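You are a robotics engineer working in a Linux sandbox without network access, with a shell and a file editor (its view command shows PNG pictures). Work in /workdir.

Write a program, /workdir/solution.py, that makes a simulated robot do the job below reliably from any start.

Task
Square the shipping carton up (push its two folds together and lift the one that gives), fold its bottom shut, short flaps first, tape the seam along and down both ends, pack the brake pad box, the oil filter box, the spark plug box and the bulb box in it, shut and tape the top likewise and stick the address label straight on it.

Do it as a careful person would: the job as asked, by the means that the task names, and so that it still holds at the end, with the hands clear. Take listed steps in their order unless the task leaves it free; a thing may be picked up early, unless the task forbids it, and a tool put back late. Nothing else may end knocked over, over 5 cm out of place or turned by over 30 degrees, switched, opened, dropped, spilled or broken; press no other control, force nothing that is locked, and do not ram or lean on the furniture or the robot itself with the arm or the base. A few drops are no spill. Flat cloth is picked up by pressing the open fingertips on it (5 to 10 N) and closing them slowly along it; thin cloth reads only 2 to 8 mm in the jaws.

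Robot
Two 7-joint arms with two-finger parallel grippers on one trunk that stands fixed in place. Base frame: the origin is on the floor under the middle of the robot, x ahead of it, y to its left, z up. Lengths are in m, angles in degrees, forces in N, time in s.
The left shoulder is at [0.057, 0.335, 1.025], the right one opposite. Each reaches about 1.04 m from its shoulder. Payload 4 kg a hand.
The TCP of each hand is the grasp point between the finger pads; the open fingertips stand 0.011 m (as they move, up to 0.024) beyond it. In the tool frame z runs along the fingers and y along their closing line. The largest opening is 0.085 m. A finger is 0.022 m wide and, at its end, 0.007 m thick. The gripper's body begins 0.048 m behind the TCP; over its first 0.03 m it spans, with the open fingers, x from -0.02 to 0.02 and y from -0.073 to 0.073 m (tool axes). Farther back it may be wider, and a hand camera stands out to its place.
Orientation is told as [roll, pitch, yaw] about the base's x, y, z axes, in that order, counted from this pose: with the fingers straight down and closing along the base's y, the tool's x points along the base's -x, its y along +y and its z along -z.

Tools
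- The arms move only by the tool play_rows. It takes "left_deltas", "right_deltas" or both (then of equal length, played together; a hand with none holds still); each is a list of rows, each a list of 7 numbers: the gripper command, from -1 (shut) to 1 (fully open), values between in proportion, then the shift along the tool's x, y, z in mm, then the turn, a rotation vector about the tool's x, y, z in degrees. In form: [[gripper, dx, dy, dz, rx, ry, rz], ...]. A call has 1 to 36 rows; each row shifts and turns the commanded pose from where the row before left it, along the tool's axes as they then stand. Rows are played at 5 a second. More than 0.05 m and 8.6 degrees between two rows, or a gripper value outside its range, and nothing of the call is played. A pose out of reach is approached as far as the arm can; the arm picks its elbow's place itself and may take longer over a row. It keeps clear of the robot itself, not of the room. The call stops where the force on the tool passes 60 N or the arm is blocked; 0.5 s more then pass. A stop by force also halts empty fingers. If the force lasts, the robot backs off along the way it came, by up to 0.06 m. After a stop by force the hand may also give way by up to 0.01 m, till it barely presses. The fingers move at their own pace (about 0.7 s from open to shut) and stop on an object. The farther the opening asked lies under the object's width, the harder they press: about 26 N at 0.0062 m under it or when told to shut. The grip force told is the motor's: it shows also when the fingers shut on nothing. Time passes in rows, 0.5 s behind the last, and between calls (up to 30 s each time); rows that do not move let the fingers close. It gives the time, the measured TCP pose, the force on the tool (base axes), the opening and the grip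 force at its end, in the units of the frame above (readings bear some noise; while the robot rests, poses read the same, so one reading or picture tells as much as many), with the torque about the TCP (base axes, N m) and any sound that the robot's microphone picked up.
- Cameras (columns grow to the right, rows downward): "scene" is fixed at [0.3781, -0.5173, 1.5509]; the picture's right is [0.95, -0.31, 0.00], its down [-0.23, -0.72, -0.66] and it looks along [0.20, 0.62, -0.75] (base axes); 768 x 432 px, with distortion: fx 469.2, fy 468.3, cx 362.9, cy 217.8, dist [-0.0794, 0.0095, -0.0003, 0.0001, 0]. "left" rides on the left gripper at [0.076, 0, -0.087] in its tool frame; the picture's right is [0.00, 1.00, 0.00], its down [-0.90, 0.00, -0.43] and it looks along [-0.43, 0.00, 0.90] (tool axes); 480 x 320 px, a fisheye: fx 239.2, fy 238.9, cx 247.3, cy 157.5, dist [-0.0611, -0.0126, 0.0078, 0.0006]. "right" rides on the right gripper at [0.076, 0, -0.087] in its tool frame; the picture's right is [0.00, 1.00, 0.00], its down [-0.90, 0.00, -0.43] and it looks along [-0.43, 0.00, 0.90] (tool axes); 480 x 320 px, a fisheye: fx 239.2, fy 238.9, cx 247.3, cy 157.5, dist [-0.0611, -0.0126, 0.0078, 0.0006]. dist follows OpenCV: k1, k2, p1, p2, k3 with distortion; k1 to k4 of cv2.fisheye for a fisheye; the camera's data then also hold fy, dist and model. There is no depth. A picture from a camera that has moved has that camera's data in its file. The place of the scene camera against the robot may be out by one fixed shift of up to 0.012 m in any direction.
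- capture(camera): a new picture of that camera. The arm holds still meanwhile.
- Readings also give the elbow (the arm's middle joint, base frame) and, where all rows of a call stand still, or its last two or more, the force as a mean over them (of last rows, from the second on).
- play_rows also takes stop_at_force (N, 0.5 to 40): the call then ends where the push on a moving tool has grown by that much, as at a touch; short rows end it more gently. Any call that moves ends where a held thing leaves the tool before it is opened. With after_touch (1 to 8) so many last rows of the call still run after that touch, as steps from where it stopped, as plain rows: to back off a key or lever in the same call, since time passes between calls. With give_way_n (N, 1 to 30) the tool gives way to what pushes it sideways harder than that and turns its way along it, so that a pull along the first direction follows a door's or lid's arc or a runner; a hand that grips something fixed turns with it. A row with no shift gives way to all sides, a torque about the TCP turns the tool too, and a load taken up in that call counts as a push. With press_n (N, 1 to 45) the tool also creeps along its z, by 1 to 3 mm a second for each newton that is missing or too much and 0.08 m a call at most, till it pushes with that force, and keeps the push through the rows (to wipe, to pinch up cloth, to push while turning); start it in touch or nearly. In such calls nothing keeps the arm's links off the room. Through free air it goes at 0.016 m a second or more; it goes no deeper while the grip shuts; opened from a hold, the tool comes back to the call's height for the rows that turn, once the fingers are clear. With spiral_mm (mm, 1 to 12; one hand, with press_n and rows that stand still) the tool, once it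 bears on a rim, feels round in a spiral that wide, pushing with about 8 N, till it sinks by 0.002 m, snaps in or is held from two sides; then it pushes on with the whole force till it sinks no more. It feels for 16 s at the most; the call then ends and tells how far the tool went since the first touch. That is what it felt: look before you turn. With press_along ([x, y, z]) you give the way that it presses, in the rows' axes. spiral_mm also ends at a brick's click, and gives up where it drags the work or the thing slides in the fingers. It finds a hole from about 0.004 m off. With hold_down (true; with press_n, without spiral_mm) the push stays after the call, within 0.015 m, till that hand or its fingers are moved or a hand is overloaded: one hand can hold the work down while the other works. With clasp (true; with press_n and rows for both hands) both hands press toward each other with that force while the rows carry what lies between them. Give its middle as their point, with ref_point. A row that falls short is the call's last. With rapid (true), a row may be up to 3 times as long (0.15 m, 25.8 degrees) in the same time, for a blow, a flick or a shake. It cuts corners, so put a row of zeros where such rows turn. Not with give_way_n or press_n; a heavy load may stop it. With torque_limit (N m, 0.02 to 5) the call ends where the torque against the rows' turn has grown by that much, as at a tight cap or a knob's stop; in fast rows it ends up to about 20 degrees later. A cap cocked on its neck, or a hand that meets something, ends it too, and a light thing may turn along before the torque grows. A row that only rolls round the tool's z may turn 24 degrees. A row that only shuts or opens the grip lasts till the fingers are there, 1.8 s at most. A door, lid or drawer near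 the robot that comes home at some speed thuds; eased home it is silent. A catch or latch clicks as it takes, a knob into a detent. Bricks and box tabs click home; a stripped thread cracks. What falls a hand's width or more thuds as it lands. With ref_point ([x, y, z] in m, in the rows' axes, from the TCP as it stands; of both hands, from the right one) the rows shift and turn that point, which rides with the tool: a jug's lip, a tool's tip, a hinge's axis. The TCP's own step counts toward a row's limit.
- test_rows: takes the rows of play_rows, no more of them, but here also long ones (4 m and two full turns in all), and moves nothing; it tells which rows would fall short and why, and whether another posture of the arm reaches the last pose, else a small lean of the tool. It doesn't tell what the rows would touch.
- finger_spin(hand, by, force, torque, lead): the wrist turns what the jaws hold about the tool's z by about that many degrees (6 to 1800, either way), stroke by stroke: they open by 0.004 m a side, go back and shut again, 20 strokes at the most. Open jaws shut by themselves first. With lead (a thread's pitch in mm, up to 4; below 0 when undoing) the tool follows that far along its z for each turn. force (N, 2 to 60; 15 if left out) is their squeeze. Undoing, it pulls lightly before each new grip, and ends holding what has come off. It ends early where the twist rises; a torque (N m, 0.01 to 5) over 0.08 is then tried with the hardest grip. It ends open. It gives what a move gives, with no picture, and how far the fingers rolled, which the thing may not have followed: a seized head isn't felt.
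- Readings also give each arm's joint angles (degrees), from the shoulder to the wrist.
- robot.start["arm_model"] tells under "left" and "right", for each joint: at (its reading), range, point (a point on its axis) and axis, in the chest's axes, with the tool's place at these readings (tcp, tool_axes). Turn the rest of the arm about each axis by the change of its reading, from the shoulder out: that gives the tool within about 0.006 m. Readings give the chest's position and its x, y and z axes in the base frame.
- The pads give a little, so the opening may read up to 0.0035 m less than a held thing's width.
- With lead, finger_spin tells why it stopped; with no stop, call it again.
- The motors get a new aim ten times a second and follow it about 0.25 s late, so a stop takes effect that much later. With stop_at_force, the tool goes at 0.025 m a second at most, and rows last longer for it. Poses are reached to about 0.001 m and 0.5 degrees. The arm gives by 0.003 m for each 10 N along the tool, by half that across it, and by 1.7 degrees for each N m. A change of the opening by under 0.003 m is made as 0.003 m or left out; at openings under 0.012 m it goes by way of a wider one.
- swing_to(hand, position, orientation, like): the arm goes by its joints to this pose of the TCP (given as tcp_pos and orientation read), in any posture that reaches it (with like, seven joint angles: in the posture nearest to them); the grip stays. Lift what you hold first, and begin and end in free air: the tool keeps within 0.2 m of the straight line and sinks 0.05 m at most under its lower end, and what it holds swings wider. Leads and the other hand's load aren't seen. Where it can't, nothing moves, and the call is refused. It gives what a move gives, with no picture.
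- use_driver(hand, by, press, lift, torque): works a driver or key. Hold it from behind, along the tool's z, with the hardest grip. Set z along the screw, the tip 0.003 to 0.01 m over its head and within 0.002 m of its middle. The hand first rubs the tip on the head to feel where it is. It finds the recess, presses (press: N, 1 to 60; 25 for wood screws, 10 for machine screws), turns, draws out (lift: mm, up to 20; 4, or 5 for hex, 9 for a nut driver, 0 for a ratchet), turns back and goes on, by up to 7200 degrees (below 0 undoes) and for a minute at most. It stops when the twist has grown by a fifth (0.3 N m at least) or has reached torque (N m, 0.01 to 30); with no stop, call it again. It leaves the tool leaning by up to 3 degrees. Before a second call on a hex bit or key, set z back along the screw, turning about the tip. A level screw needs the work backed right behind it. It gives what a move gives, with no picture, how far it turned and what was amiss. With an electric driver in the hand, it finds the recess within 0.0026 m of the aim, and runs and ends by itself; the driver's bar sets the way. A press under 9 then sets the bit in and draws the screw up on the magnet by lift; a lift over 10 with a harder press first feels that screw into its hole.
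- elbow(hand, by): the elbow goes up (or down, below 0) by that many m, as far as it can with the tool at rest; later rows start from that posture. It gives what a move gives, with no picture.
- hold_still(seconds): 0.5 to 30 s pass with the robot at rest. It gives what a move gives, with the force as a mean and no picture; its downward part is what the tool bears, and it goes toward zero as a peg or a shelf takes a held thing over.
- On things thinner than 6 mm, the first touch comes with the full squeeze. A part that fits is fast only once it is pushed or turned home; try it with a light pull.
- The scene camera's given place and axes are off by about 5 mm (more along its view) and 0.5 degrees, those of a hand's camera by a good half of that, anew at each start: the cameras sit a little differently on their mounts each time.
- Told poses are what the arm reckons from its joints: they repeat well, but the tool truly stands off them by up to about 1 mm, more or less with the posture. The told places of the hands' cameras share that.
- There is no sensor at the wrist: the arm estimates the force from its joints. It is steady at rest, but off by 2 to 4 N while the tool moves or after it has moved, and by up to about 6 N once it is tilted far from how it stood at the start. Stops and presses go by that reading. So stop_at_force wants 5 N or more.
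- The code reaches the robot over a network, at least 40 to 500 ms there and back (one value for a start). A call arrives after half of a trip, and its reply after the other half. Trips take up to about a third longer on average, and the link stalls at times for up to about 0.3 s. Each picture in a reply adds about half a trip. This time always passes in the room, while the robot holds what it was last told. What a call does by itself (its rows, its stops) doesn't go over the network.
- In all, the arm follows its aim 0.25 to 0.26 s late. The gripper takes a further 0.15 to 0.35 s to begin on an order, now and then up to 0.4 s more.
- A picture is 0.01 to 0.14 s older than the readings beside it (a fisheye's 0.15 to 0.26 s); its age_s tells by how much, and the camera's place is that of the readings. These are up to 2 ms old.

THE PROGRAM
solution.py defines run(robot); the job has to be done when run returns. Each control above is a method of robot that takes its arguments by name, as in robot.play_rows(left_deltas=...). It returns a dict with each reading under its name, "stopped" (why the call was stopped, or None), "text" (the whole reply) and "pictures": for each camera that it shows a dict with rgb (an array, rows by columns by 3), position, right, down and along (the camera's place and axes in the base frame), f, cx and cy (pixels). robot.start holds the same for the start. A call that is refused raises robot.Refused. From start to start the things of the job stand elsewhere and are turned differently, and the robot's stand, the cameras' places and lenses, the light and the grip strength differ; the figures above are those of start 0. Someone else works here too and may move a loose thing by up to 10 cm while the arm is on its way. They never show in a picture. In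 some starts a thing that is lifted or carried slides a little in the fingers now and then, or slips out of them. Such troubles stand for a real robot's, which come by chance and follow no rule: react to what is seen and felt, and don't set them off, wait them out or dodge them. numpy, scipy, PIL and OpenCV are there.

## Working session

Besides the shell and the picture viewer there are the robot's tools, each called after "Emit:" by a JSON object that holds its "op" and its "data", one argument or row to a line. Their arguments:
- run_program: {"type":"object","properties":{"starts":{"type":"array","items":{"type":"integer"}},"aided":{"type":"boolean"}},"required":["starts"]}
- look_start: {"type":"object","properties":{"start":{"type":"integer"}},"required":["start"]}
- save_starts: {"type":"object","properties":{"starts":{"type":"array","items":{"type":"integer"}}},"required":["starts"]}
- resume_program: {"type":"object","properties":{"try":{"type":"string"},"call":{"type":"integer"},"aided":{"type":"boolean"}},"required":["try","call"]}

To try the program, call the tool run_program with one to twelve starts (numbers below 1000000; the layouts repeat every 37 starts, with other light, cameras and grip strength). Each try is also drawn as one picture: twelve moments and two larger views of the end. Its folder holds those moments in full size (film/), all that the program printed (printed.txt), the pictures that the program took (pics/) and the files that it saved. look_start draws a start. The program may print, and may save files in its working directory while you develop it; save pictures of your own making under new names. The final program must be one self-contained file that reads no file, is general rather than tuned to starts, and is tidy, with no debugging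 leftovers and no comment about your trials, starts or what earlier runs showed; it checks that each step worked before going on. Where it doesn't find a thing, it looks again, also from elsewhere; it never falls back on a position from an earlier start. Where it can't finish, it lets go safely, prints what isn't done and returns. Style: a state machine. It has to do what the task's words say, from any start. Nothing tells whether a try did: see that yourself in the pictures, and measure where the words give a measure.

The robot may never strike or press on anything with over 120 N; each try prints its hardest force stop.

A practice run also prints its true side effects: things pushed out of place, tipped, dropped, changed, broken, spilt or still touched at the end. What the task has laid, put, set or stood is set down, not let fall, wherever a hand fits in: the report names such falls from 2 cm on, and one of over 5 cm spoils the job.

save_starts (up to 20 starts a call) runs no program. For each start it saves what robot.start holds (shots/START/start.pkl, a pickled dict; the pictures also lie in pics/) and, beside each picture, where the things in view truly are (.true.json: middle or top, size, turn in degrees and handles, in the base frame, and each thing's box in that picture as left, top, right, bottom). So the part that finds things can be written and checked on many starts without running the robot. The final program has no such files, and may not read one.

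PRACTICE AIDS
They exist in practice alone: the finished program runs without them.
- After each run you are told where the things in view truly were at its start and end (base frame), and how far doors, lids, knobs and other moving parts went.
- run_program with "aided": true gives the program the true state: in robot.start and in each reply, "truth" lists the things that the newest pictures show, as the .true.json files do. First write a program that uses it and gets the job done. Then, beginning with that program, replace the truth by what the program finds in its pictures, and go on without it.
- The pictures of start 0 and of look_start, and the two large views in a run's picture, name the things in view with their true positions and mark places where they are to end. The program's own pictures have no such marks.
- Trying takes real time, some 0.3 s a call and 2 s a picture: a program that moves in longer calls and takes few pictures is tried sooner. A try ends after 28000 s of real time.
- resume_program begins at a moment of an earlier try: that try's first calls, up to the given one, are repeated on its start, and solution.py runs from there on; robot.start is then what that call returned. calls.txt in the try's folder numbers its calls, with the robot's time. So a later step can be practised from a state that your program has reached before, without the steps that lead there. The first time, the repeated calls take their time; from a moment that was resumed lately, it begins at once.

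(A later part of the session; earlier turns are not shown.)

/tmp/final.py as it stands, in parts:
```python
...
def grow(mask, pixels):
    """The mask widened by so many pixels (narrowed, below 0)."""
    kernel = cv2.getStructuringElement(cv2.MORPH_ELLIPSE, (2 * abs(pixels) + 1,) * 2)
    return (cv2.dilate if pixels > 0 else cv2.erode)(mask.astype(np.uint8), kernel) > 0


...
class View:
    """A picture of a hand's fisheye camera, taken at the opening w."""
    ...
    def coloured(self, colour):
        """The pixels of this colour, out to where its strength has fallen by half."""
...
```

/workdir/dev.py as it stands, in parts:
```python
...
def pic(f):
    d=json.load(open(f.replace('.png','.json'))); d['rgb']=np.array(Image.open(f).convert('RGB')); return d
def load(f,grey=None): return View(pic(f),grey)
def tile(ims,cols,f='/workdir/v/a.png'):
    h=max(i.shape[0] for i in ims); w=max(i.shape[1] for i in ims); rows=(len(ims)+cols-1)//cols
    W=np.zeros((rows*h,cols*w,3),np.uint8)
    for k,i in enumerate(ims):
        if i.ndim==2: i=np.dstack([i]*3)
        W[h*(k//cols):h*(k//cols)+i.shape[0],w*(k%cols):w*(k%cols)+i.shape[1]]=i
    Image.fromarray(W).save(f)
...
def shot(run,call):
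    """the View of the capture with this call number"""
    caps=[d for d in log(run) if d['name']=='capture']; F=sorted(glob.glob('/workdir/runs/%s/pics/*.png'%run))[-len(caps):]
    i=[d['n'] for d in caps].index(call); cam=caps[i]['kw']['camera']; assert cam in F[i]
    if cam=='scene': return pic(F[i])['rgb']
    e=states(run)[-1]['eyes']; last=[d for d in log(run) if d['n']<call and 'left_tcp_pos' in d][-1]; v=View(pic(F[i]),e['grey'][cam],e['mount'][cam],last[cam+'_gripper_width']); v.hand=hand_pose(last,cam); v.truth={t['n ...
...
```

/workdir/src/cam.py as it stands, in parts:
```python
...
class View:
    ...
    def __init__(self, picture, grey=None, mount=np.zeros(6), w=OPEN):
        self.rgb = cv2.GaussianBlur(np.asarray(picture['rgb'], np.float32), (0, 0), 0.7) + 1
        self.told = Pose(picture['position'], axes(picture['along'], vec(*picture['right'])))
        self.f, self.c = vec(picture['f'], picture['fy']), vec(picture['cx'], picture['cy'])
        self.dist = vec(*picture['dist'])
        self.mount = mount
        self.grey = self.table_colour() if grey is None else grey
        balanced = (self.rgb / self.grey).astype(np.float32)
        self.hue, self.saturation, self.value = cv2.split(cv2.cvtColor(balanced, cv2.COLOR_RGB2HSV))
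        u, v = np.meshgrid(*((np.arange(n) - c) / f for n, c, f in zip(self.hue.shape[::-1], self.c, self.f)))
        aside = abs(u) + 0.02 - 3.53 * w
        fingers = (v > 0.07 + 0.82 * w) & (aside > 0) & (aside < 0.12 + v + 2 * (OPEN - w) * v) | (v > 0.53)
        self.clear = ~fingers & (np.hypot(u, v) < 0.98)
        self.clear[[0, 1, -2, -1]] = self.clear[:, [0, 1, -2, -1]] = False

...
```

View /workdir/runs/075_start126/film.png

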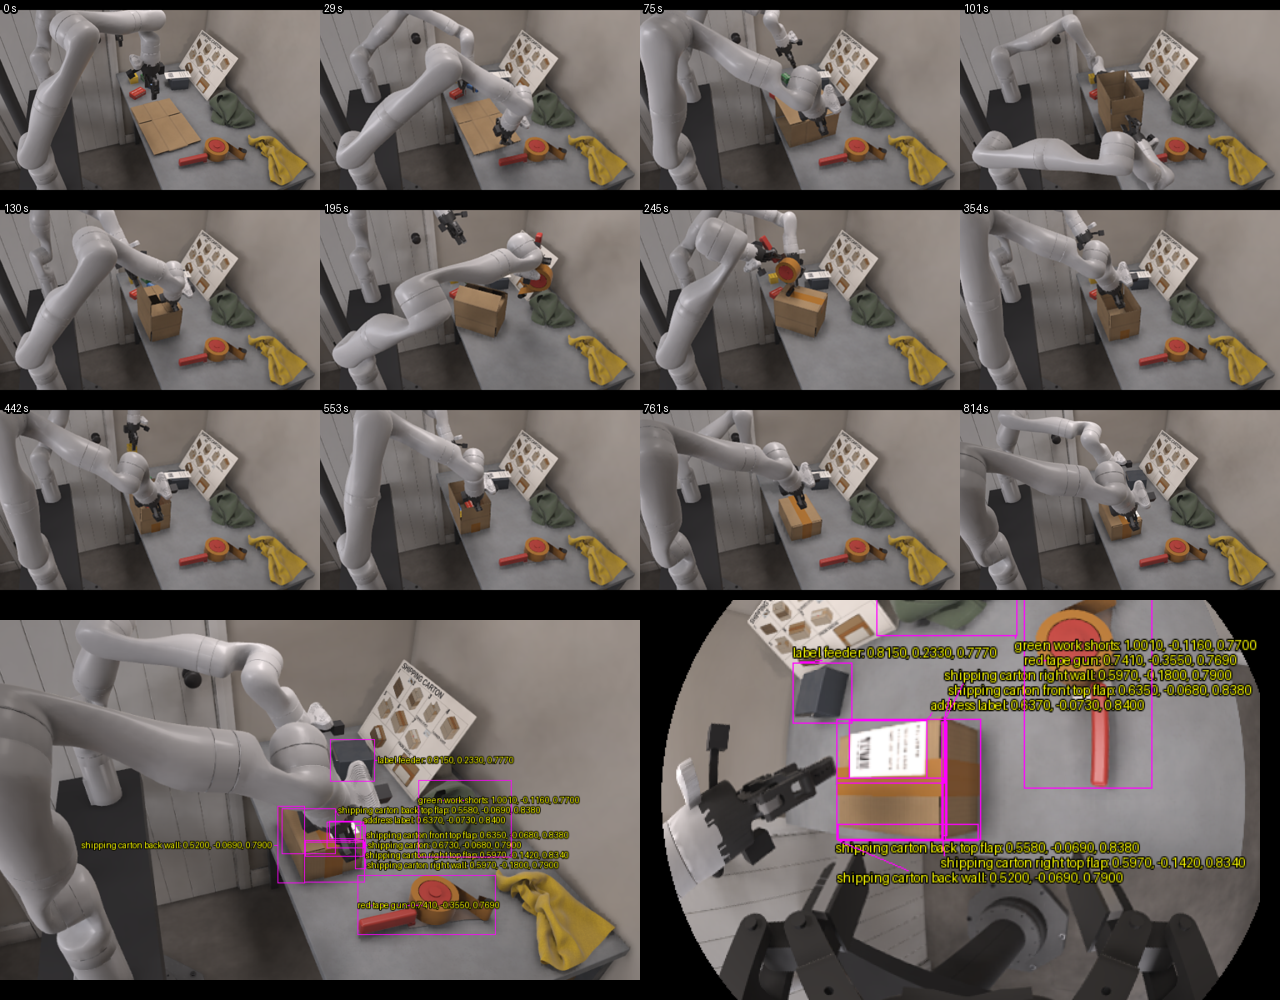

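```bash
cd /workdir; cat > chk.py <<'E'
# chk.py RUN... : for unaided tries, both ends of both seams, the contents and the label
from dev import *
ims=[]
for run in sys.argv[1:]:
    F=sorted(glob.glob('runs/%s/pics/*.png'%run)); J=[json.load(open(f.replace('.png','.json'))) for f in F]
    ends=[i for i,d in enumerate(J) if abs(abs(d['along'][1])-0.682)<0.02 and abs(d['along'][2]+0.731)<0.02 and min(abs(d['position'][2]-z) for z in (0.94,1.0143))<0.008]
    # the packed carton: the last picture that shows all four colours
    last=None
    for i in range(ends[-1],0,-1):
        if 'left' not in F[i]: continue
        v=View(pic(F[i]),View(pic([f for f in F if 'left' in f][0])).grey)
        if all(grow(v.coloured(c),-1)[60:260,140:360].sum()>40 for c in ('green','yellow')) and J[i]['position'][2]>1.1: last=i; break
    print(run,len(ends),[F[i][-13:] for i in ends],F[last][-13:])
    for i in ends[:2]+[last,last+1]+ends[-2:]+[len(F)-1]:
        im=pic(F[i])['rgb']; im=im[30:250,125:365] if i not in (last,last+1) else im[40:240,135:355]
        im=cv2.resize(im,(240,220)); cv2.putText(im,'%s %s'%(run[9:],F[i].split('/')[-1][:-4]),(3,12),0,0.45,(0,255,255)); ims.append(im)
tile(ims,7)
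E
python3 chk.py 075_start12{4,5,6,7,8,9} && cp v/a.png v/c1.png && python3 chk.py 075_start13{0,1,2,3,4,5} && cp v/a.png v/c2.png
```

```text
075_start124 4 ['/195_left.png', '196_right.png', '/439_left.png', '440_right.png'] /329_left.png
075_start125 4 ['/185_left.png', '186_right.png', '/431_left.png', '432_right.png'] /321_left.png
075_start126 4 ['/191_left.png', '192_right.png', '/426_left.png', '427_right.png'] /320_left.png
075_start127 4 ['/193_left.png', '194_right.png', '/435_left.png', '436_right.png'] /323_left.png
075_start128 4 ['/182_left.png', '183_right.png', '/426_left.png', '427_right.png'] /317_left.png
075_start129 4 ['/183_left.png', '184_right.png', '/466_left.png', '467_right.png'] /359_left.png
075_start130 4 ['/194_left.png', '195_right.png', '/431_left.png', '432_right.png'] /323_left.png
075_start131 4 ['/195_left.png', '196_right.png', '/435_left.png', '436_right.png'] /326_left.png
075_start132 4 ['/205_left.png', '206_right.png', '/445_left.png', '446_right.png'] /336_left.png
075_start133 4 ['/195_left.png', '196_right.png', '/473_left.png', '474_right.png'] /363_left.png
075_start134 4 ['/191_left.png', '192_right.png', '/435_left.png', '436_right.png'] /325_left.png
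075_start135 4 ['/206_left.png', '207_right.png', '/510_left.png', '511_right.png'] /405_left.png
```

View /workdir/v/c1.png

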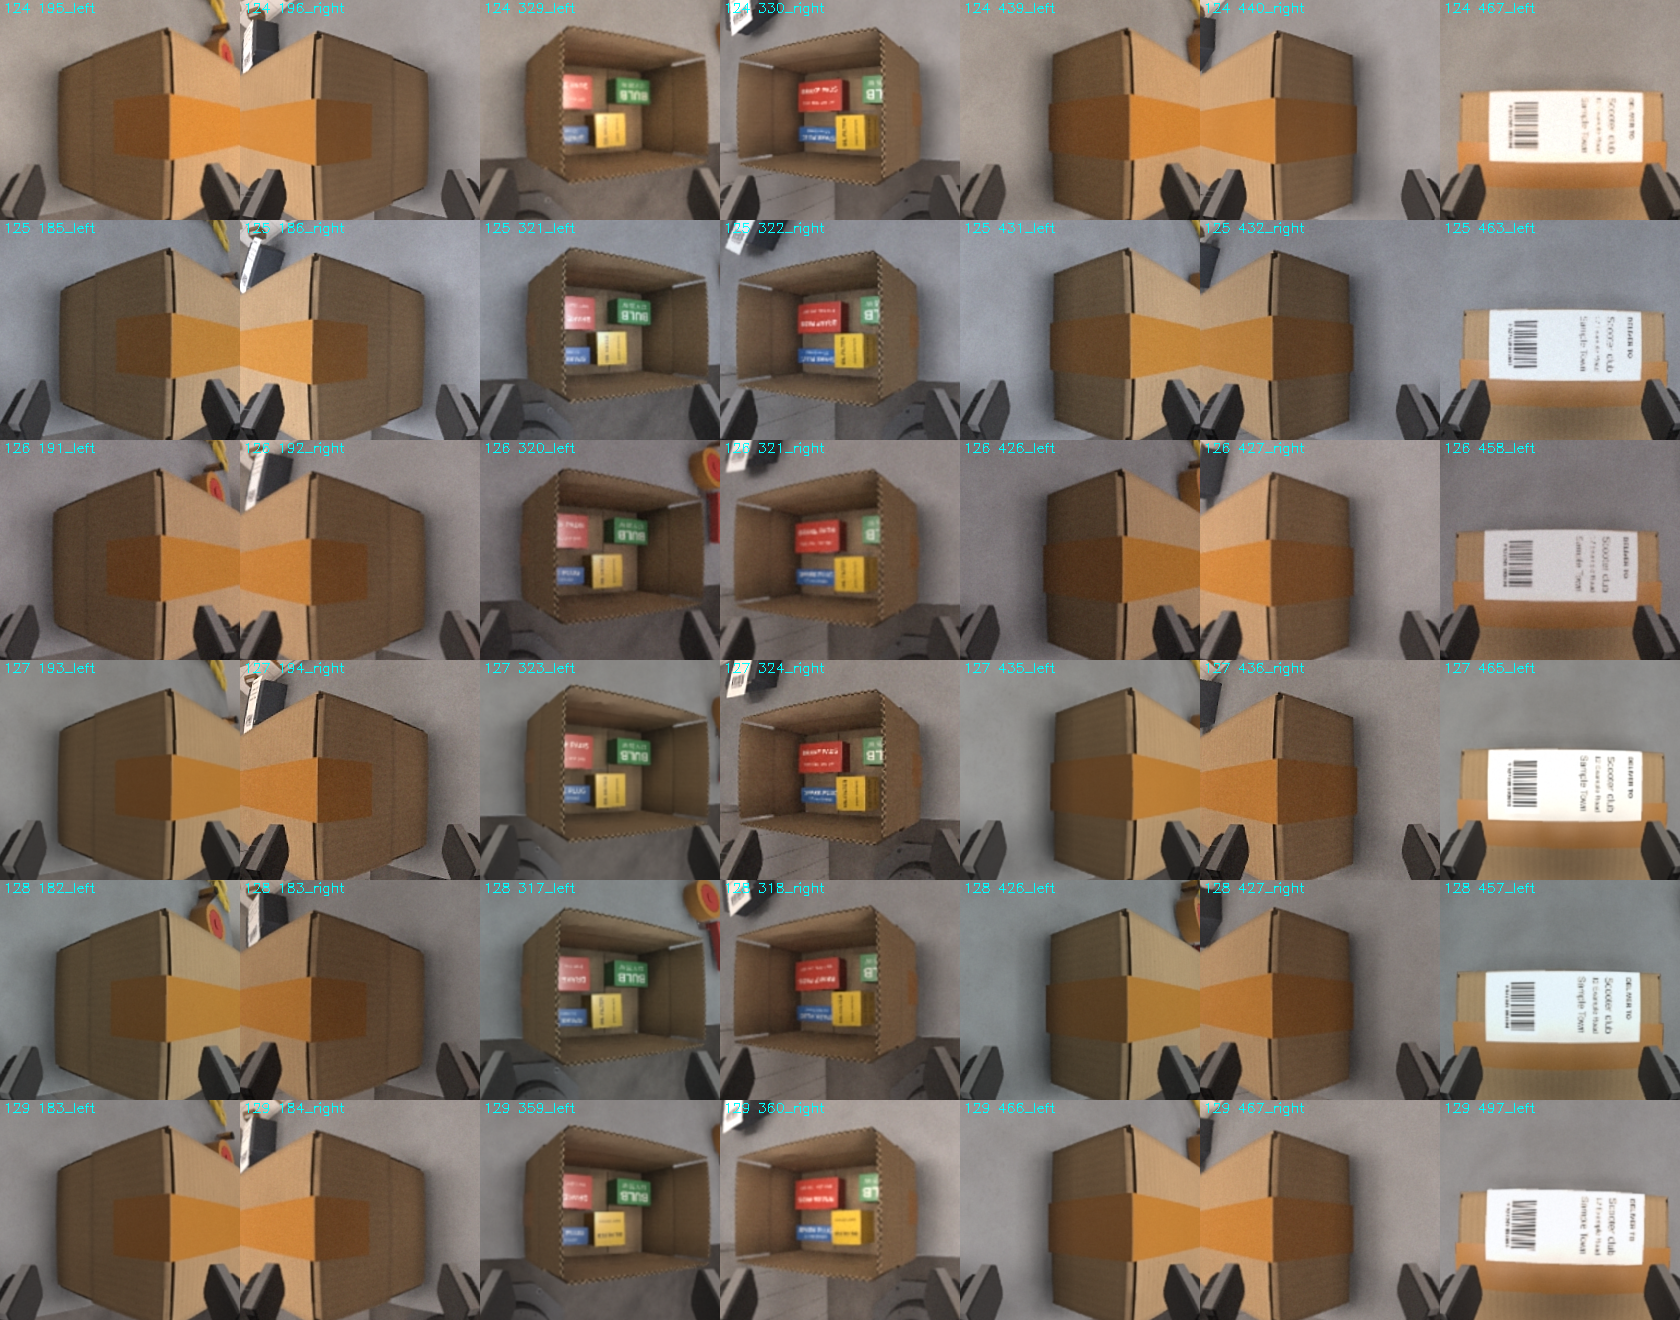

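View /workdir/v/c2.png

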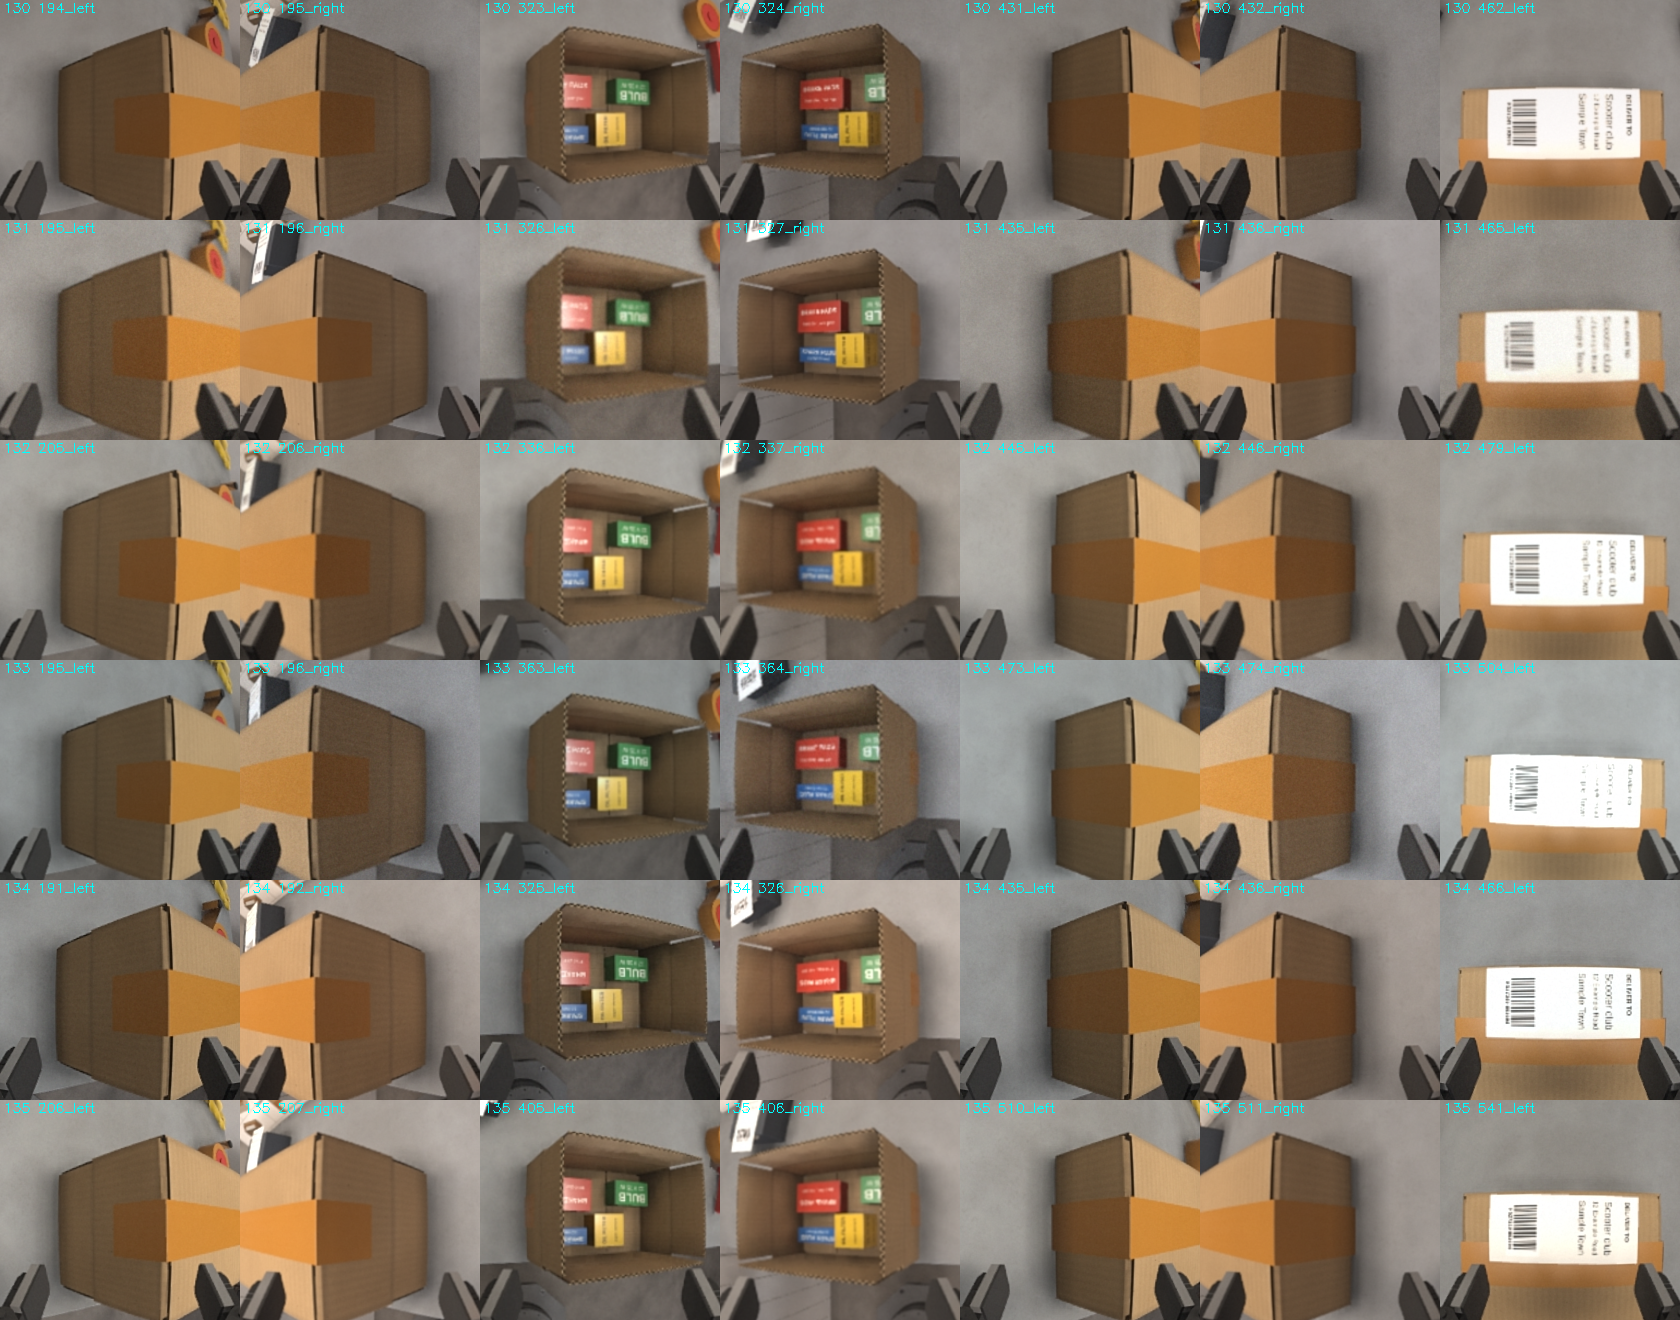

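Emit:
{"op": "run_program", "data": {
  "starts": [136,137,138,139,140,141,142,143,144,145,146,147],
  "aided": false
}}

```text
start 136: the program ran to its end; ended at 897 s after 419 calls; force stops 0; side effects: none; picture: runs/076_start136/film.png
truly, at the start (base frame, m): shipping carton middle [0.564, 0.031, 0.742], turned -100.0 degrees; brake pad box middle [0.499, 0.214, 0.755], turned -57.0 degrees; shipping carton inside top [0.523, 0.038, 0.818], turned -100.0 degrees; oil filter box middle [0.503, 0.337, 0.764], turned -107.0 degrees; spark plug box middle [0.619, 0.211, 0.753], turned -95.0 degrees; bulb box middle [0.591, 0.326, 0.759], turned -81.0 degrees; address label middle [0.754, 0.232, 0.815], turned -115.0 degrees; shipping carton back bottom flap middle [0.452, -0.101, 0.751], turned to 0.0 degrees (shut 90.0, open 0.0); shipping carton front bottom flap middle [0.479, 0.046, 0.742], turned to 0.0 degrees (shut 90.0, open 0.0); shipping carton back wall middle [0.537, -0.117, 0.751], turned to 178.0 degrees (shut 90.0, open 0.0); shipping carton right bottom flap middle [0.45, -0.136, 0.744], turned to -0.0 degrees (shut 90.0, open 0.0); shipping carton left bottom flap middle [0.49, 0.08, 0.748], turned to 0.0 degrees (shut 90.0, open 0.0); shipping carton right wall middle [0.531, -0.151, 0.744], turned to 2.0 degrees (shut 90.0, open 0.0); shipping carton left wall middle [0.571, 0.065, 0.748], turned to 2.0 degrees (shut 90.0, open 0.0); shipping carton back top flap middle [0.622, -0.132, 0.751], turned to 0.0 degrees (shut 90.0, open 0.0); shipping carton right top flap middle [0.612, -0.166, 0.744], turned to -0.0 degrees (shut 90.0, open 0.0)
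truly, at the end (base frame, m): shipping carton middle [0.617, -0.105, 0.79], turned -90.0 degrees; address label middle [0.582, -0.106, 0.84], turned -179.0 degrees; shipping carton front top flap middle [0.579, -0.105, 0.838], turned to 90.3 degrees (shut 90.0, open 0.0); shipping carton back top flap middle [0.501, -0.104, 0.838], turned to 90.2 degrees (shut 90.0, open 0.0); shipping carton left top flap middle [0.54, -0.031, 0.834], turned to 90.0 degrees (shut 90.0, open 0.0); shipping carton right top flap middle [0.539, -0.178, 0.834], turned to 90.0 degrees (shut 90.0, open 0.0); shipping carton back wall middle [0.463, -0.104, 0.79], turned to 90.1 degrees (shut 90.0, open 0.0); shipping carton right wall middle [0.539, -0.217, 0.79], turned to 89.9 degrees (shut 90.0, open 0.0); red tape gun middle [0.709, -0.44, 0.769], turned 26.0 degrees; label feeder middle [0.742, 0.235, 0.777], turned -116.0 degrees
truly, parts that move: shipping carton back bottom flap turns from 90 (shut) to 0 (open) degrees: 0 at the start, 0 to 90.3 on the way, 90 at the end; shipping carton front bottom flap turns from 90 (shut) to 0 (open) degrees: 0 at the start, 0 to 90.3 on the way, 90 at the end; shipping carton back wall turns from 90 (shut) to 0 (open) degrees: 178 at the start, 46.7 to 178 on the way, 90.1 at the end; shipping carton right bottom flap turns from 90 (shut) to 0 (open) degrees: -0 at the start, -0 to 94.8 on the way, 89.7 at the end; shipping carton left bottom flap turns from 90 (shut) to 0 (open) degrees: 0 at the start, 0 to 104 on the way, 89.7 at the end; shipping carton right wall turns from 90 (shut) to 0 (open) degrees: 2 at the start, 2 to 133.3 on the way, 89.9 at the end; shipping carton left wall turns from 90 (shut) to 0 (open) degrees: 2 at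 the start, 2 to 133.3 on the way, 89.9 at the end; shipping carton back top flap turns from 90 (shut) to 0 (open) degrees: 0 at the start, -1.5 to 90.3 on the way, 90.2 at the end

start 137: the program ran to its end; ended at 861 s after 431 calls; force stops 0; side effects: none; picture: runs/076_start137/film.png
truly, at the start (base frame, m): shipping carton middle [0.561, -0.008, 0.742], turned -96.0 degrees; brake pad box middle [0.506, 0.241, 0.755], turned 26.0 degrees; shipping carton inside top [0.519, -0.003, 0.818], turned -96.0 degrees; oil filter box middle [0.514, 0.347, 0.764], turned -128.0 degrees; spark plug box middle [0.609, 0.183, 0.753], turned -67.0 degrees; bulb box middle [0.611, 0.342, 0.759], turned -103.0 degrees; address label middle [0.739, 0.279, 0.815], turned -93.0 degrees; shipping carton back bottom flap middle [0.46, -0.148, 0.751], turned to 0.0 degrees (shut 90.0, open 0.0); shipping carton right bottom flap middle [0.46, -0.183, 0.744], turned to -0.0 degrees (shut 90.0, open 0.0); shipping carton back wall middle [0.546, -0.157, 0.751], turned to 178.0 degrees (shut 90.0, open 0.0); shipping carton front bottom flap middle [0.475, 0.001, 0.742], turned to 0.0 degrees (shut 90.0, open 0.0); shipping carton left bottom flap middle [0.482, 0.036, 0.748], turned to 0.0 degrees (shut 90.0, open 0.0); shipping carton right wall middle [0.542, -0.192, 0.744], turned to 2.0 degrees (shut 90.0, open 0.0); shipping carton left wall middle [0.564, 0.027, 0.748], turned to 2.0 degrees (shut 90.0, open 0.0); shipping carton back top flap middle [0.632, -0.165, 0.751], turned to 0.0 degrees (shut 90.0, open 0.0); shipping carton right top flap middle [0.624, -0.2, 0.744], turned to -0.0 degrees (shut 90.0, open 0.0)
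truly, at the end (base frame, m): shipping carton middle [0.619, -0.092, 0.79], turned -90.0 degrees; address label middle [0.584, -0.093, 0.84], turned 179.0 degrees; shipping carton front top flap middle [0.581, -0.092, 0.838], turned to 90.3 degrees (shut 90.0, open 0.0); shipping carton back top flap middle [0.504, -0.092, 0.838], turned to 90.2 degrees (shut 90.0, open 0.0); shipping carton left top flap middle [0.543, -0.018, 0.834], turned to 90.0 degrees (shut 90.0, open 0.0); shipping carton right top flap middle [0.542, -0.166, 0.834], turned to 90.0 degrees (shut 90.0, open 0.0); shipping carton back wall middle [0.466, -0.092, 0.79], turned to 90.1 degrees (shut 90.0, open 0.0); shipping carton left wall middle [0.543, 0.02, 0.79], turned to 89.9 degrees (shut 90.0, open 0.0); shipping carton right wall middle [0.542, -0.204, 0.79], turned to 89.9 degrees (shut 90.0, open 0.0); red tape gun middle [0.649, -0.398, 0.769], turned 21.0 degrees; green work shorts middle [0.951, -0.116, 0.77], its own corners (two of the hem, then the upper outer ends) [[0.902, -0.107, 0.741], [0.906, -0.218, 0.741], [1.024, -0.239, 0.744], [1.048, -0.098, 0.743]], the middle of its top edge [0.974, -0.196, 0.741], 19% lying open
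truly, parts that move: shipping carton back bottom flap turns from 90 (shut) to 0 (open) degrees: 0 at the start, 0 to 90.3 on the way, 90 at the end; shipping carton right bottom flap turns from 90 (shut) to 0 (open) degrees: -0 at the start, -0 to 96.6 on the way, 89.7 at the end; shipping carton back wall turns from 90 (shut) to 0 (open) degrees: 178 at the start, 47 to 178 on the way, 90.1 at the end; shipping carton front bottom flap turns from 90 (shut) to 0 (open) degrees: 0 at the start, 0 to 90.3 on the way, 90 at the end; shipping carton left bottom flap turns from 90 (shut) to 0 (open) degrees: 0 at the start, 0 to 105.4 on the way, 89.7 at the end; shipping carton right wall turns from 90 (shut) to 0 (open) degrees: 2 at the start, 2 to 133 on the way, 89.9 at the end; shipping carton left wall turns from 90 (shut) to 0 (open) degrees: 2 at the start, 2 to 133 on the way, 89.9 at the end; shipping carton back top flap turns from 90 (shut) to 0 (open) degrees: 0 at the start, -1.2 to 90.3 on the way, 90.2 at the end

start 138: the program ran to its end; ended at 933 s after 469 calls; force stops 0; side effects: none; picture: runs/076_start138/film.png
truly, at the start (base frame, m): brake pad box middle [0.503, 0.173, 0.755], turned -166.0 degrees; shipping carton inside top [0.572, 0.01, 0.818], turned -90.0 degrees; oil filter box middle [0.507, 0.302, 0.764], turned -110.0 degrees; spark plug box middle [0.626, 0.233, 0.753], turned -80.0 degrees; bulb box middle [0.611, 0.362, 0.759], turned -93.0 degrees; address label middle [0.753, 0.24, 0.815], turned -104.0 degrees; shipping carton front bottom flap middle [0.528, 0.01, 0.742], turned to 0.0 degrees (shut 90.0, open 0.0); shipping carton back bottom flap middle [0.528, -0.14, 0.751], turned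 to 0.0 degrees (shut 90.0, open 0.0); shipping carton left bottom flap middle [0.532, 0.045, 0.748], turned to 0.0 degrees (shut 90.0, open 0.0); shipping carton back wall middle [0.615, -0.14, 0.751], turned to 178.0 degrees (shut 90.0, open 0.0); shipping carton left wall middle [0.615, 0.045, 0.748], turned to 2.0 degrees (shut 90.0, open 0.0); label feeder middle [0.755, 0.239, 0.777], turned -104.0 degrees
truly, at the end (base frame, m): shipping carton middle [0.626, -0.147, 0.79], turned -91.0 degrees; address label middle [0.59, -0.148, 0.84], turned 178.0 degrees; shipping carton front top flap middle [0.587, -0.147, 0.838], turned to 90.3 degrees (shut 90.0, open 0.0); shipping carton back top flap middle [0.51, -0.145, 0.838], turned to 90.2 degrees (shut 90.0, open 0.0); shipping carton right top flap middle [0.547, -0.219, 0.834], turned to 90.0 degrees (shut 90.0, open 0.0); shipping carton left top flap middle [0.55, -0.072, 0.834], turned to 90.0 degrees (shut 90.0, open 0.0); shipping carton back wall middle [0.472, -0.144, 0.79], turned to 90.0 degrees (shut 90.0, open 0.0); shipping carton right wall middle [0.546, -0.257, 0.79], turned to 90.0 degrees (shut 90.0, open 0.0); shipping carton left wall middle [0.551, -0.034, 0.79], turned to 90.0 degrees (shut 90.0, open 0.0); red tape gun middle [0.658, -0.447, 0.769], turned -9.0 degrees; green work shorts middle [0.951, -0.115, 0.77], its own corners (two of the hem, then the upper outer ends) [[0.902, -0.106, 0.741], [0.906, -0.218, 0.741], [1.024, -0.239, 0.744], [1.048, -0.098, 0.743]], the middle of its top edge [0.974, -0.196, 0.741], 19% lying open
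truly, parts that move: shipping carton front bottom flap turns from 90 (shut) to 0 (open) degrees: 0 at the start, 0 to 90.3 on the way, 90 at the end; shipping carton back bottom flap turns from 90 (shut) to 0 (open) degrees: 0 at the start, 0 to 90.3 on the way, 90 at the end; shipping carton left bottom flap turns from 90 (shut) to 0 (open) degrees: 0 at the start, 0 to 104.9 on the way, 89.7 at the end; shipping carton back wall turns from 90 (shut) to 0 (open) degrees: 178 at the start, 47.3 to 178 on the way, 90 at the end; shipping carton left wall turns from 90 (shut) to 0 (open) degrees: 2 at the start, 2 to 132.7 on the way, 90 at the end; shipping carton back top flap turns from 90 (shut) to 0 (open) degrees: 0 at the start, -1.5 to 90.3 on the way, 90.2 at the end; shipping carton left top flap turns from 90 (shut) to 0 (open) degrees: 0 at the start, 0 to 108.8 on the way, 90 at the end; shipping carton front top flap turns from 90 (shut) to 0 (open) degrees: 0 at the start, -2.5 to 90.4 on the way, 90.3 at the end
square: something lies beside the folds

start 139: the program ran to its end; ended at 978 s after 421 calls; force stops 0; side effects: none; picture: runs/076_start139/film.png
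truly, at the start (base frame, m): shipping carton middle [0.584, 0.041, 0.742], turned -99.0 degrees; brake pad box middle [0.509, 0.227, 0.755], turned 33.0 degrees; shipping carton inside top [0.542, 0.048, 0.818], turned -99.0 degrees; oil filter box middle [0.511, 0.351, 0.764], turned -87.0 degrees; spark plug box middle [0.621, 0.249, 0.753], turned 178.0 degrees; bulb box middle [0.604, 0.379, 0.759], turned -73.0 degrees; address label middle [0.771, 0.237, 0.815], turned -75.0 degrees; shipping carton back bottom flap middle [0.475, -0.093, 0.751], turned to 0.0 degrees (shut 90.0, open 0.0); shipping carton right bottom flap middle [0.473, -0.129, 0.744], turned to -0.0 degrees (shut 90.0, open 0.0); shipping carton front bottom flap middle [0.498, 0.055, 0.742], turned to 0.0 degrees (shut 90.0, open 0.0); shipping carton left bottom flap middle [0.508, 0.089, 0.748], turned to 0.0 degrees (shut 90.0, open 0.0); shipping carton back wall middle [0.56, -0.107, 0.751], turned to 178.0 degrees (shut 90.0, open 0.0); shipping carton right wall middle [0.555, -0.142, 0.744], turned to 2.0 degrees (shut 90.0, open 0.0); shipping carton left wall middle [0.589, 0.076, 0.748], turned to 2.0 degrees (shut 90.0, open 0.0); shipping carton back top flap middle [0.645, -0.12, 0.751], turned to 0.0 degrees (shut 90.0, open 0.0); shipping carton right top flap middle [0.636, -0.154, 0.744], turned to -0.0 degrees (shut 90.0, open 0.0)
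truly, at the end (base frame, m): shipping carton middle [0.618, -0.061, 0.79], turned -90.0 degrees; address label middle [0.58, -0.064, 0.84], turned 179.0 degrees; shipping carton front top flap middle [0.58, -0.061, 0.838], turned to 90.3 degrees (shut 90.0, open 0.0); shipping carton back top flap middle [0.503, -0.061, 0.838], turned to 90.2 degrees (shut 90.0, open 0.0); shipping carton right top flap middle [0.541, -0.134, 0.834], turned to 90.0 degrees (shut 90.0, open 0.0); shipping carton left top flap middle [0.541, 0.013, 0.834], turned to 90.0 degrees (shut 90.0, open 0.0); shipping carton back wall middle [0.464, -0.061, 0.79], turned to 90.2 degrees (shut 90.0, open 0.0); shipping carton right wall middle [0.541, -0.173, 0.79], turned to 89.8 degrees (shut 90.0, open 0.0); red tape gun middle [0.722, -0.341, 0.769], turned -14.0 degrees; label feeder middle [0.761, 0.235, 0.777], turned -75.0 degrees
truly, parts that move: shipping carton back bottom flap turns from 90 (shut) to 0 (open) degrees: 0 at the start, 0 to 90.3 on the way, 90 at the end; shipping carton right bottom flap turns from 90 (shut) to 0 (open) degrees: -0 at the start, -0 to 95.5 on the way, 89.7 at the end; shipping carton front bottom flap turns from 90 (shut) to 0 (open) degrees: 0 at the start, 0 to 90.3 on the way, 90 at the end; shipping carton left bottom flap turns from 90 (shut) to 0 (open) degrees: 0 at the start, 0 to 105.6 on the way, 89.7 at the end; shipping carton back wall turns from 90 (shut) to 0 (open) degrees: 178 at the start, 46.9 to 178 on the way, 90.2 at the end; shipping carton right wall turns from 90 (shut) to 0 (open) degrees: 2 at the start, 2 to 133.1 on the way, 89.8 at the end; shipping carton left wall turns from 90 (shut) to 0 (open) degrees: 2 at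 the start, 2 to 133.1 on the way, 89.8 at the end; shipping carton back top flap turns from 90 (shut) to 0 (open) degrees: 0 at the start, -1.5 to 90.3 on the way, 90.2 at the end

start 140: the program ran to its end; ended at 1135 s after 505 calls; force stops 0; side effects: none; picture: runs/076_start140/film.png
truly, at the start (base frame, m): brake pad box middle [0.482, 0.182, 0.755], turned 145.0 degrees; shipping carton inside top [0.572, 0.01, 0.818], turned -90.0 degrees; oil filter box middle [0.51, 0.315, 0.764], turned -113.0 degrees; spark plug box middle [0.594, 0.219, 0.753], turned -141.0 degrees; bulb box middle [0.601, 0.337, 0.759], turned -75.0 degrees; address label middle [0.771, 0.219, 0.815], turned -115.0 degrees; shipping carton front bottom flap middle [0.528, 0.01, 0.742], turned to 0.0 degrees (shut 90.0, open 0.0); shipping carton back bottom flap middle [0.528, -0.14, 0.751], turned to 0.0 degrees (shut 90.0, open 0.0); shipping carton left bottom flap middle [0.532, 0.045, 0.748], turned to 0.0 degrees (shut 90.0, open 0.0); shipping carton right bottom flap middle [0.532, -0.175, 0.744], turned to -0.0 degrees (shut 90.0, open 0.0); shipping carton back wall middle [0.614, -0.14, 0.751], turned to 178.0 degrees (shut 90.0, open 0.0); shipping carton left wall middle [0.615, 0.045, 0.748], turned to 2.0 degrees (shut 90.0, open 0.0); shipping carton right wall middle [0.614, -0.175, 0.744], turned to 2.0 degrees (shut 90.0, open 0.0); label feeder middle [0.774, 0.217, 0.777], turned -115.0 degrees
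truly, at the end (base frame, m): shipping carton middle [0.618, -0.086, 0.79], turned -90.0 degrees; address label middle [0.582, -0.088, 0.84], turned 179.0 degrees; shipping carton front top flap middle [0.579, -0.086, 0.838], turned to 90.3 degrees (shut 90.0, open 0.0); shipping carton back top flap middle [0.502, -0.085, 0.838], turned to 90.2 degrees (shut 90.0, open 0.0); shipping carton right top flap middle [0.54, -0.159, 0.834], turned to 90.0 degrees (shut 90.0, open 0.0); shipping carton left top flap middle [0.541, -0.012, 0.834], turned to 90.0 degrees (shut 90.0, open 0.0); shipping carton back wall middle [0.464, -0.085, 0.79], turned to 90.2 degrees (shut 90.0, open 0.0); shipping carton right wall middle [0.54, -0.197, 0.79], turned to 89.8 degrees (shut 90.0, open 0.0); red tape gun middle [0.637, -0.366, 0.769], turned 27.0 degrees; label feeder middle [0.76, 0.222, 0.777], turned -116.0 degrees
truly, parts that move: shipping carton front bottom flap turns from 90 (shut) to 0 (open) degrees: 0 at the start, 0 to 90.3 on the way, 90 at the end; shipping carton back bottom flap turns from 90 (shut) to 0 (open) degrees: 0 at the start, 0 to 90.3 on the way, 90 at the end; shipping carton left bottom flap turns from 90 (shut) to 0 (open) degrees: 0 at the start, 0 to 104.9 on the way, 89.7 at the end; shipping carton right bottom flap turns from 90 (shut) to 0 (open) degrees: -0 at the start, -0 to 95.4 on the way, 89.7 at the end; shipping carton back wall turns from 90 (shut) to 0 (open) degrees: 178 at the start, 47 to 178 on the way, 90.2 at the end; shipping carton left wall turns from 90 (shut) to 0 (open) degrees: 2 at the start, 2 to 133 on the way, 89.8 at the end; shipping carton right wall turns from 90 (shut) to 0 (open) degrees: 2 at the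 start, 2 to 133 on the way, 89.8 at the end; shipping carton right top flap turns from 90 (shut) to 0 (open) degrees: -0 at the start, -0 to 93.5 on the way, 90 at the end
square: something lies beside the folds

start 141: the program ran to its end; ended at 893 s after 433 calls; force stops 0; side effects: none; picture: runs/076_start141/film.png
truly, at the start (base frame, m): shipping carton middle [0.566, -0.015, 0.742], turned -96.0 degrees; brake pad box middle [0.535, 0.204, 0.755], turned 104.0 degrees; shipping carton inside top [0.524, -0.011, 0.818], turned -96.0 degrees; oil filter box middle [0.522, 0.326, 0.764], turned -78.0 degrees; spark plug box middle [0.62, 0.171, 0.753], turned -87.0 degrees; bulb box middle [0.61, 0.339, 0.759], turned -80.0 degrees; address label middle [0.759, 0.27, 0.815], turned -116.0 degrees; shipping carton back bottom flap middle [0.465, -0.156, 0.751], turned to 0.0 degrees (shut 90.0, open 0.0); shipping carton left bottom flap middle [0.487, 0.028, 0.748], turned to 0.0 degrees (shut 90.0, open 0.0); shipping carton right bottom flap middle [0.465, -0.191, 0.744], turned to -0.0 degrees (shut 90.0, open 0.0); shipping carton back wall middle [0.551, -0.164, 0.751], turned to 178.0 degrees (shut 90.0, open 0.0); shipping carton front bottom flap middle [0.48, -0.007, 0.742], turned to 0.0 degrees (shut 90.0, open 0.0); shipping carton left wall middle [0.57, 0.02, 0.748], turned to 2.0 degrees (shut 90.0, open 0.0); shipping carton right wall middle [0.547, -0.199, 0.744], turned to 2.0 degrees (shut 90.0, open 0.0); label feeder middle [0.762, 0.269, 0.777], turned -116.0 degrees; shipping carton back top flap middle [0.637, -0.173, 0.751], turned to 0.0 degrees (shut 90.0, open 0.0)
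truly, at the end (base frame, m): shipping carton middle [0.618, -0.114, 0.79], turned -90.0 degrees; address label middle [0.582, -0.117, 0.84], turned 180.0 degrees; shipping carton front top flap middle [0.579, -0.113, 0.838], turned to 90.3 degrees (shut 90.0, open 0.0); shipping carton back top flap middle [0.502, -0.113, 0.838], turned to 90.2 degrees (shut 90.0, open 0.0); shipping carton right top flap middle [0.54, -0.187, 0.834], turned to 90.0 degrees (shut 90.0, open 0.0); shipping carton left top flap middle [0.541, -0.04, 0.834], turned to 90.0 degrees (shut 90.0, open 0.0); shipping carton back wall middle [0.464, -0.113, 0.79], turned to 90.2 degrees (shut 90.0, open 0.0); shipping carton right wall middle [0.54, -0.225, 0.79], turned to 89.8 degrees (shut 90.0, open 0.0); red tape gun middle [0.649, -0.414, 0.769], turned -2.0 degrees; green work shorts middle [0.951, -0.116, 0.77], its own corners (two of the hem, then the upper outer ends) [[0.902, -0.107, 0.741], [0.906, -0.218, 0.741], [1.024, -0.239, 0.744], [1.048, -0.098, 0.743]], the middle of its top edge [0.974, -0.196, 0.741], 19% lying open
truly, parts that move: shipping carton back bottom flap turns from 90 (shut) to 0 (open) degrees: 0 at the start, 0 to 90.3 on the way, 90 at the end; shipping carton left bottom flap turns from 90 (shut) to 0 (open) degrees: 0 at the start, 0 to 104.2 on the way, 89.7 at the end; shipping carton right bottom flap turns from 90 (shut) to 0 (open) degrees: -0 at the start, -0 to 95.1 on the way, 89.7 at the end; shipping carton back wall turns from 90 (shut) to 0 (open) degrees: 178 at the start, 46.8 to 178 on the way, 90.2 at the end; shipping carton front bottom flap turns from 90 (shut) to 0 (open) degrees: 0 at the start, 0 to 90.3 on the way, 90 at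 the end; shipping carton left wall turns from 90 (shut) to 0 (open) degrees: 2 at the start, 2 to 133.2 on the way, 89.8 at the end; shipping carton right wall turns from 90 (shut) to 0 (open) degrees: 2 at the start, 2 to 133.2 on the way, 89.8 at the end; shipping carton back top flap turns from 90 (shut) to 0 (open) degrees: 0 at the start, -1.5 to 90.3 on the way, 90.2 at the end
take_box: the oil filter box is not where it was

start 142: the program ran to its end; ended at 989 s after 462 calls; force stops 0; side effects: none; picture: runs/076_start142/film.png
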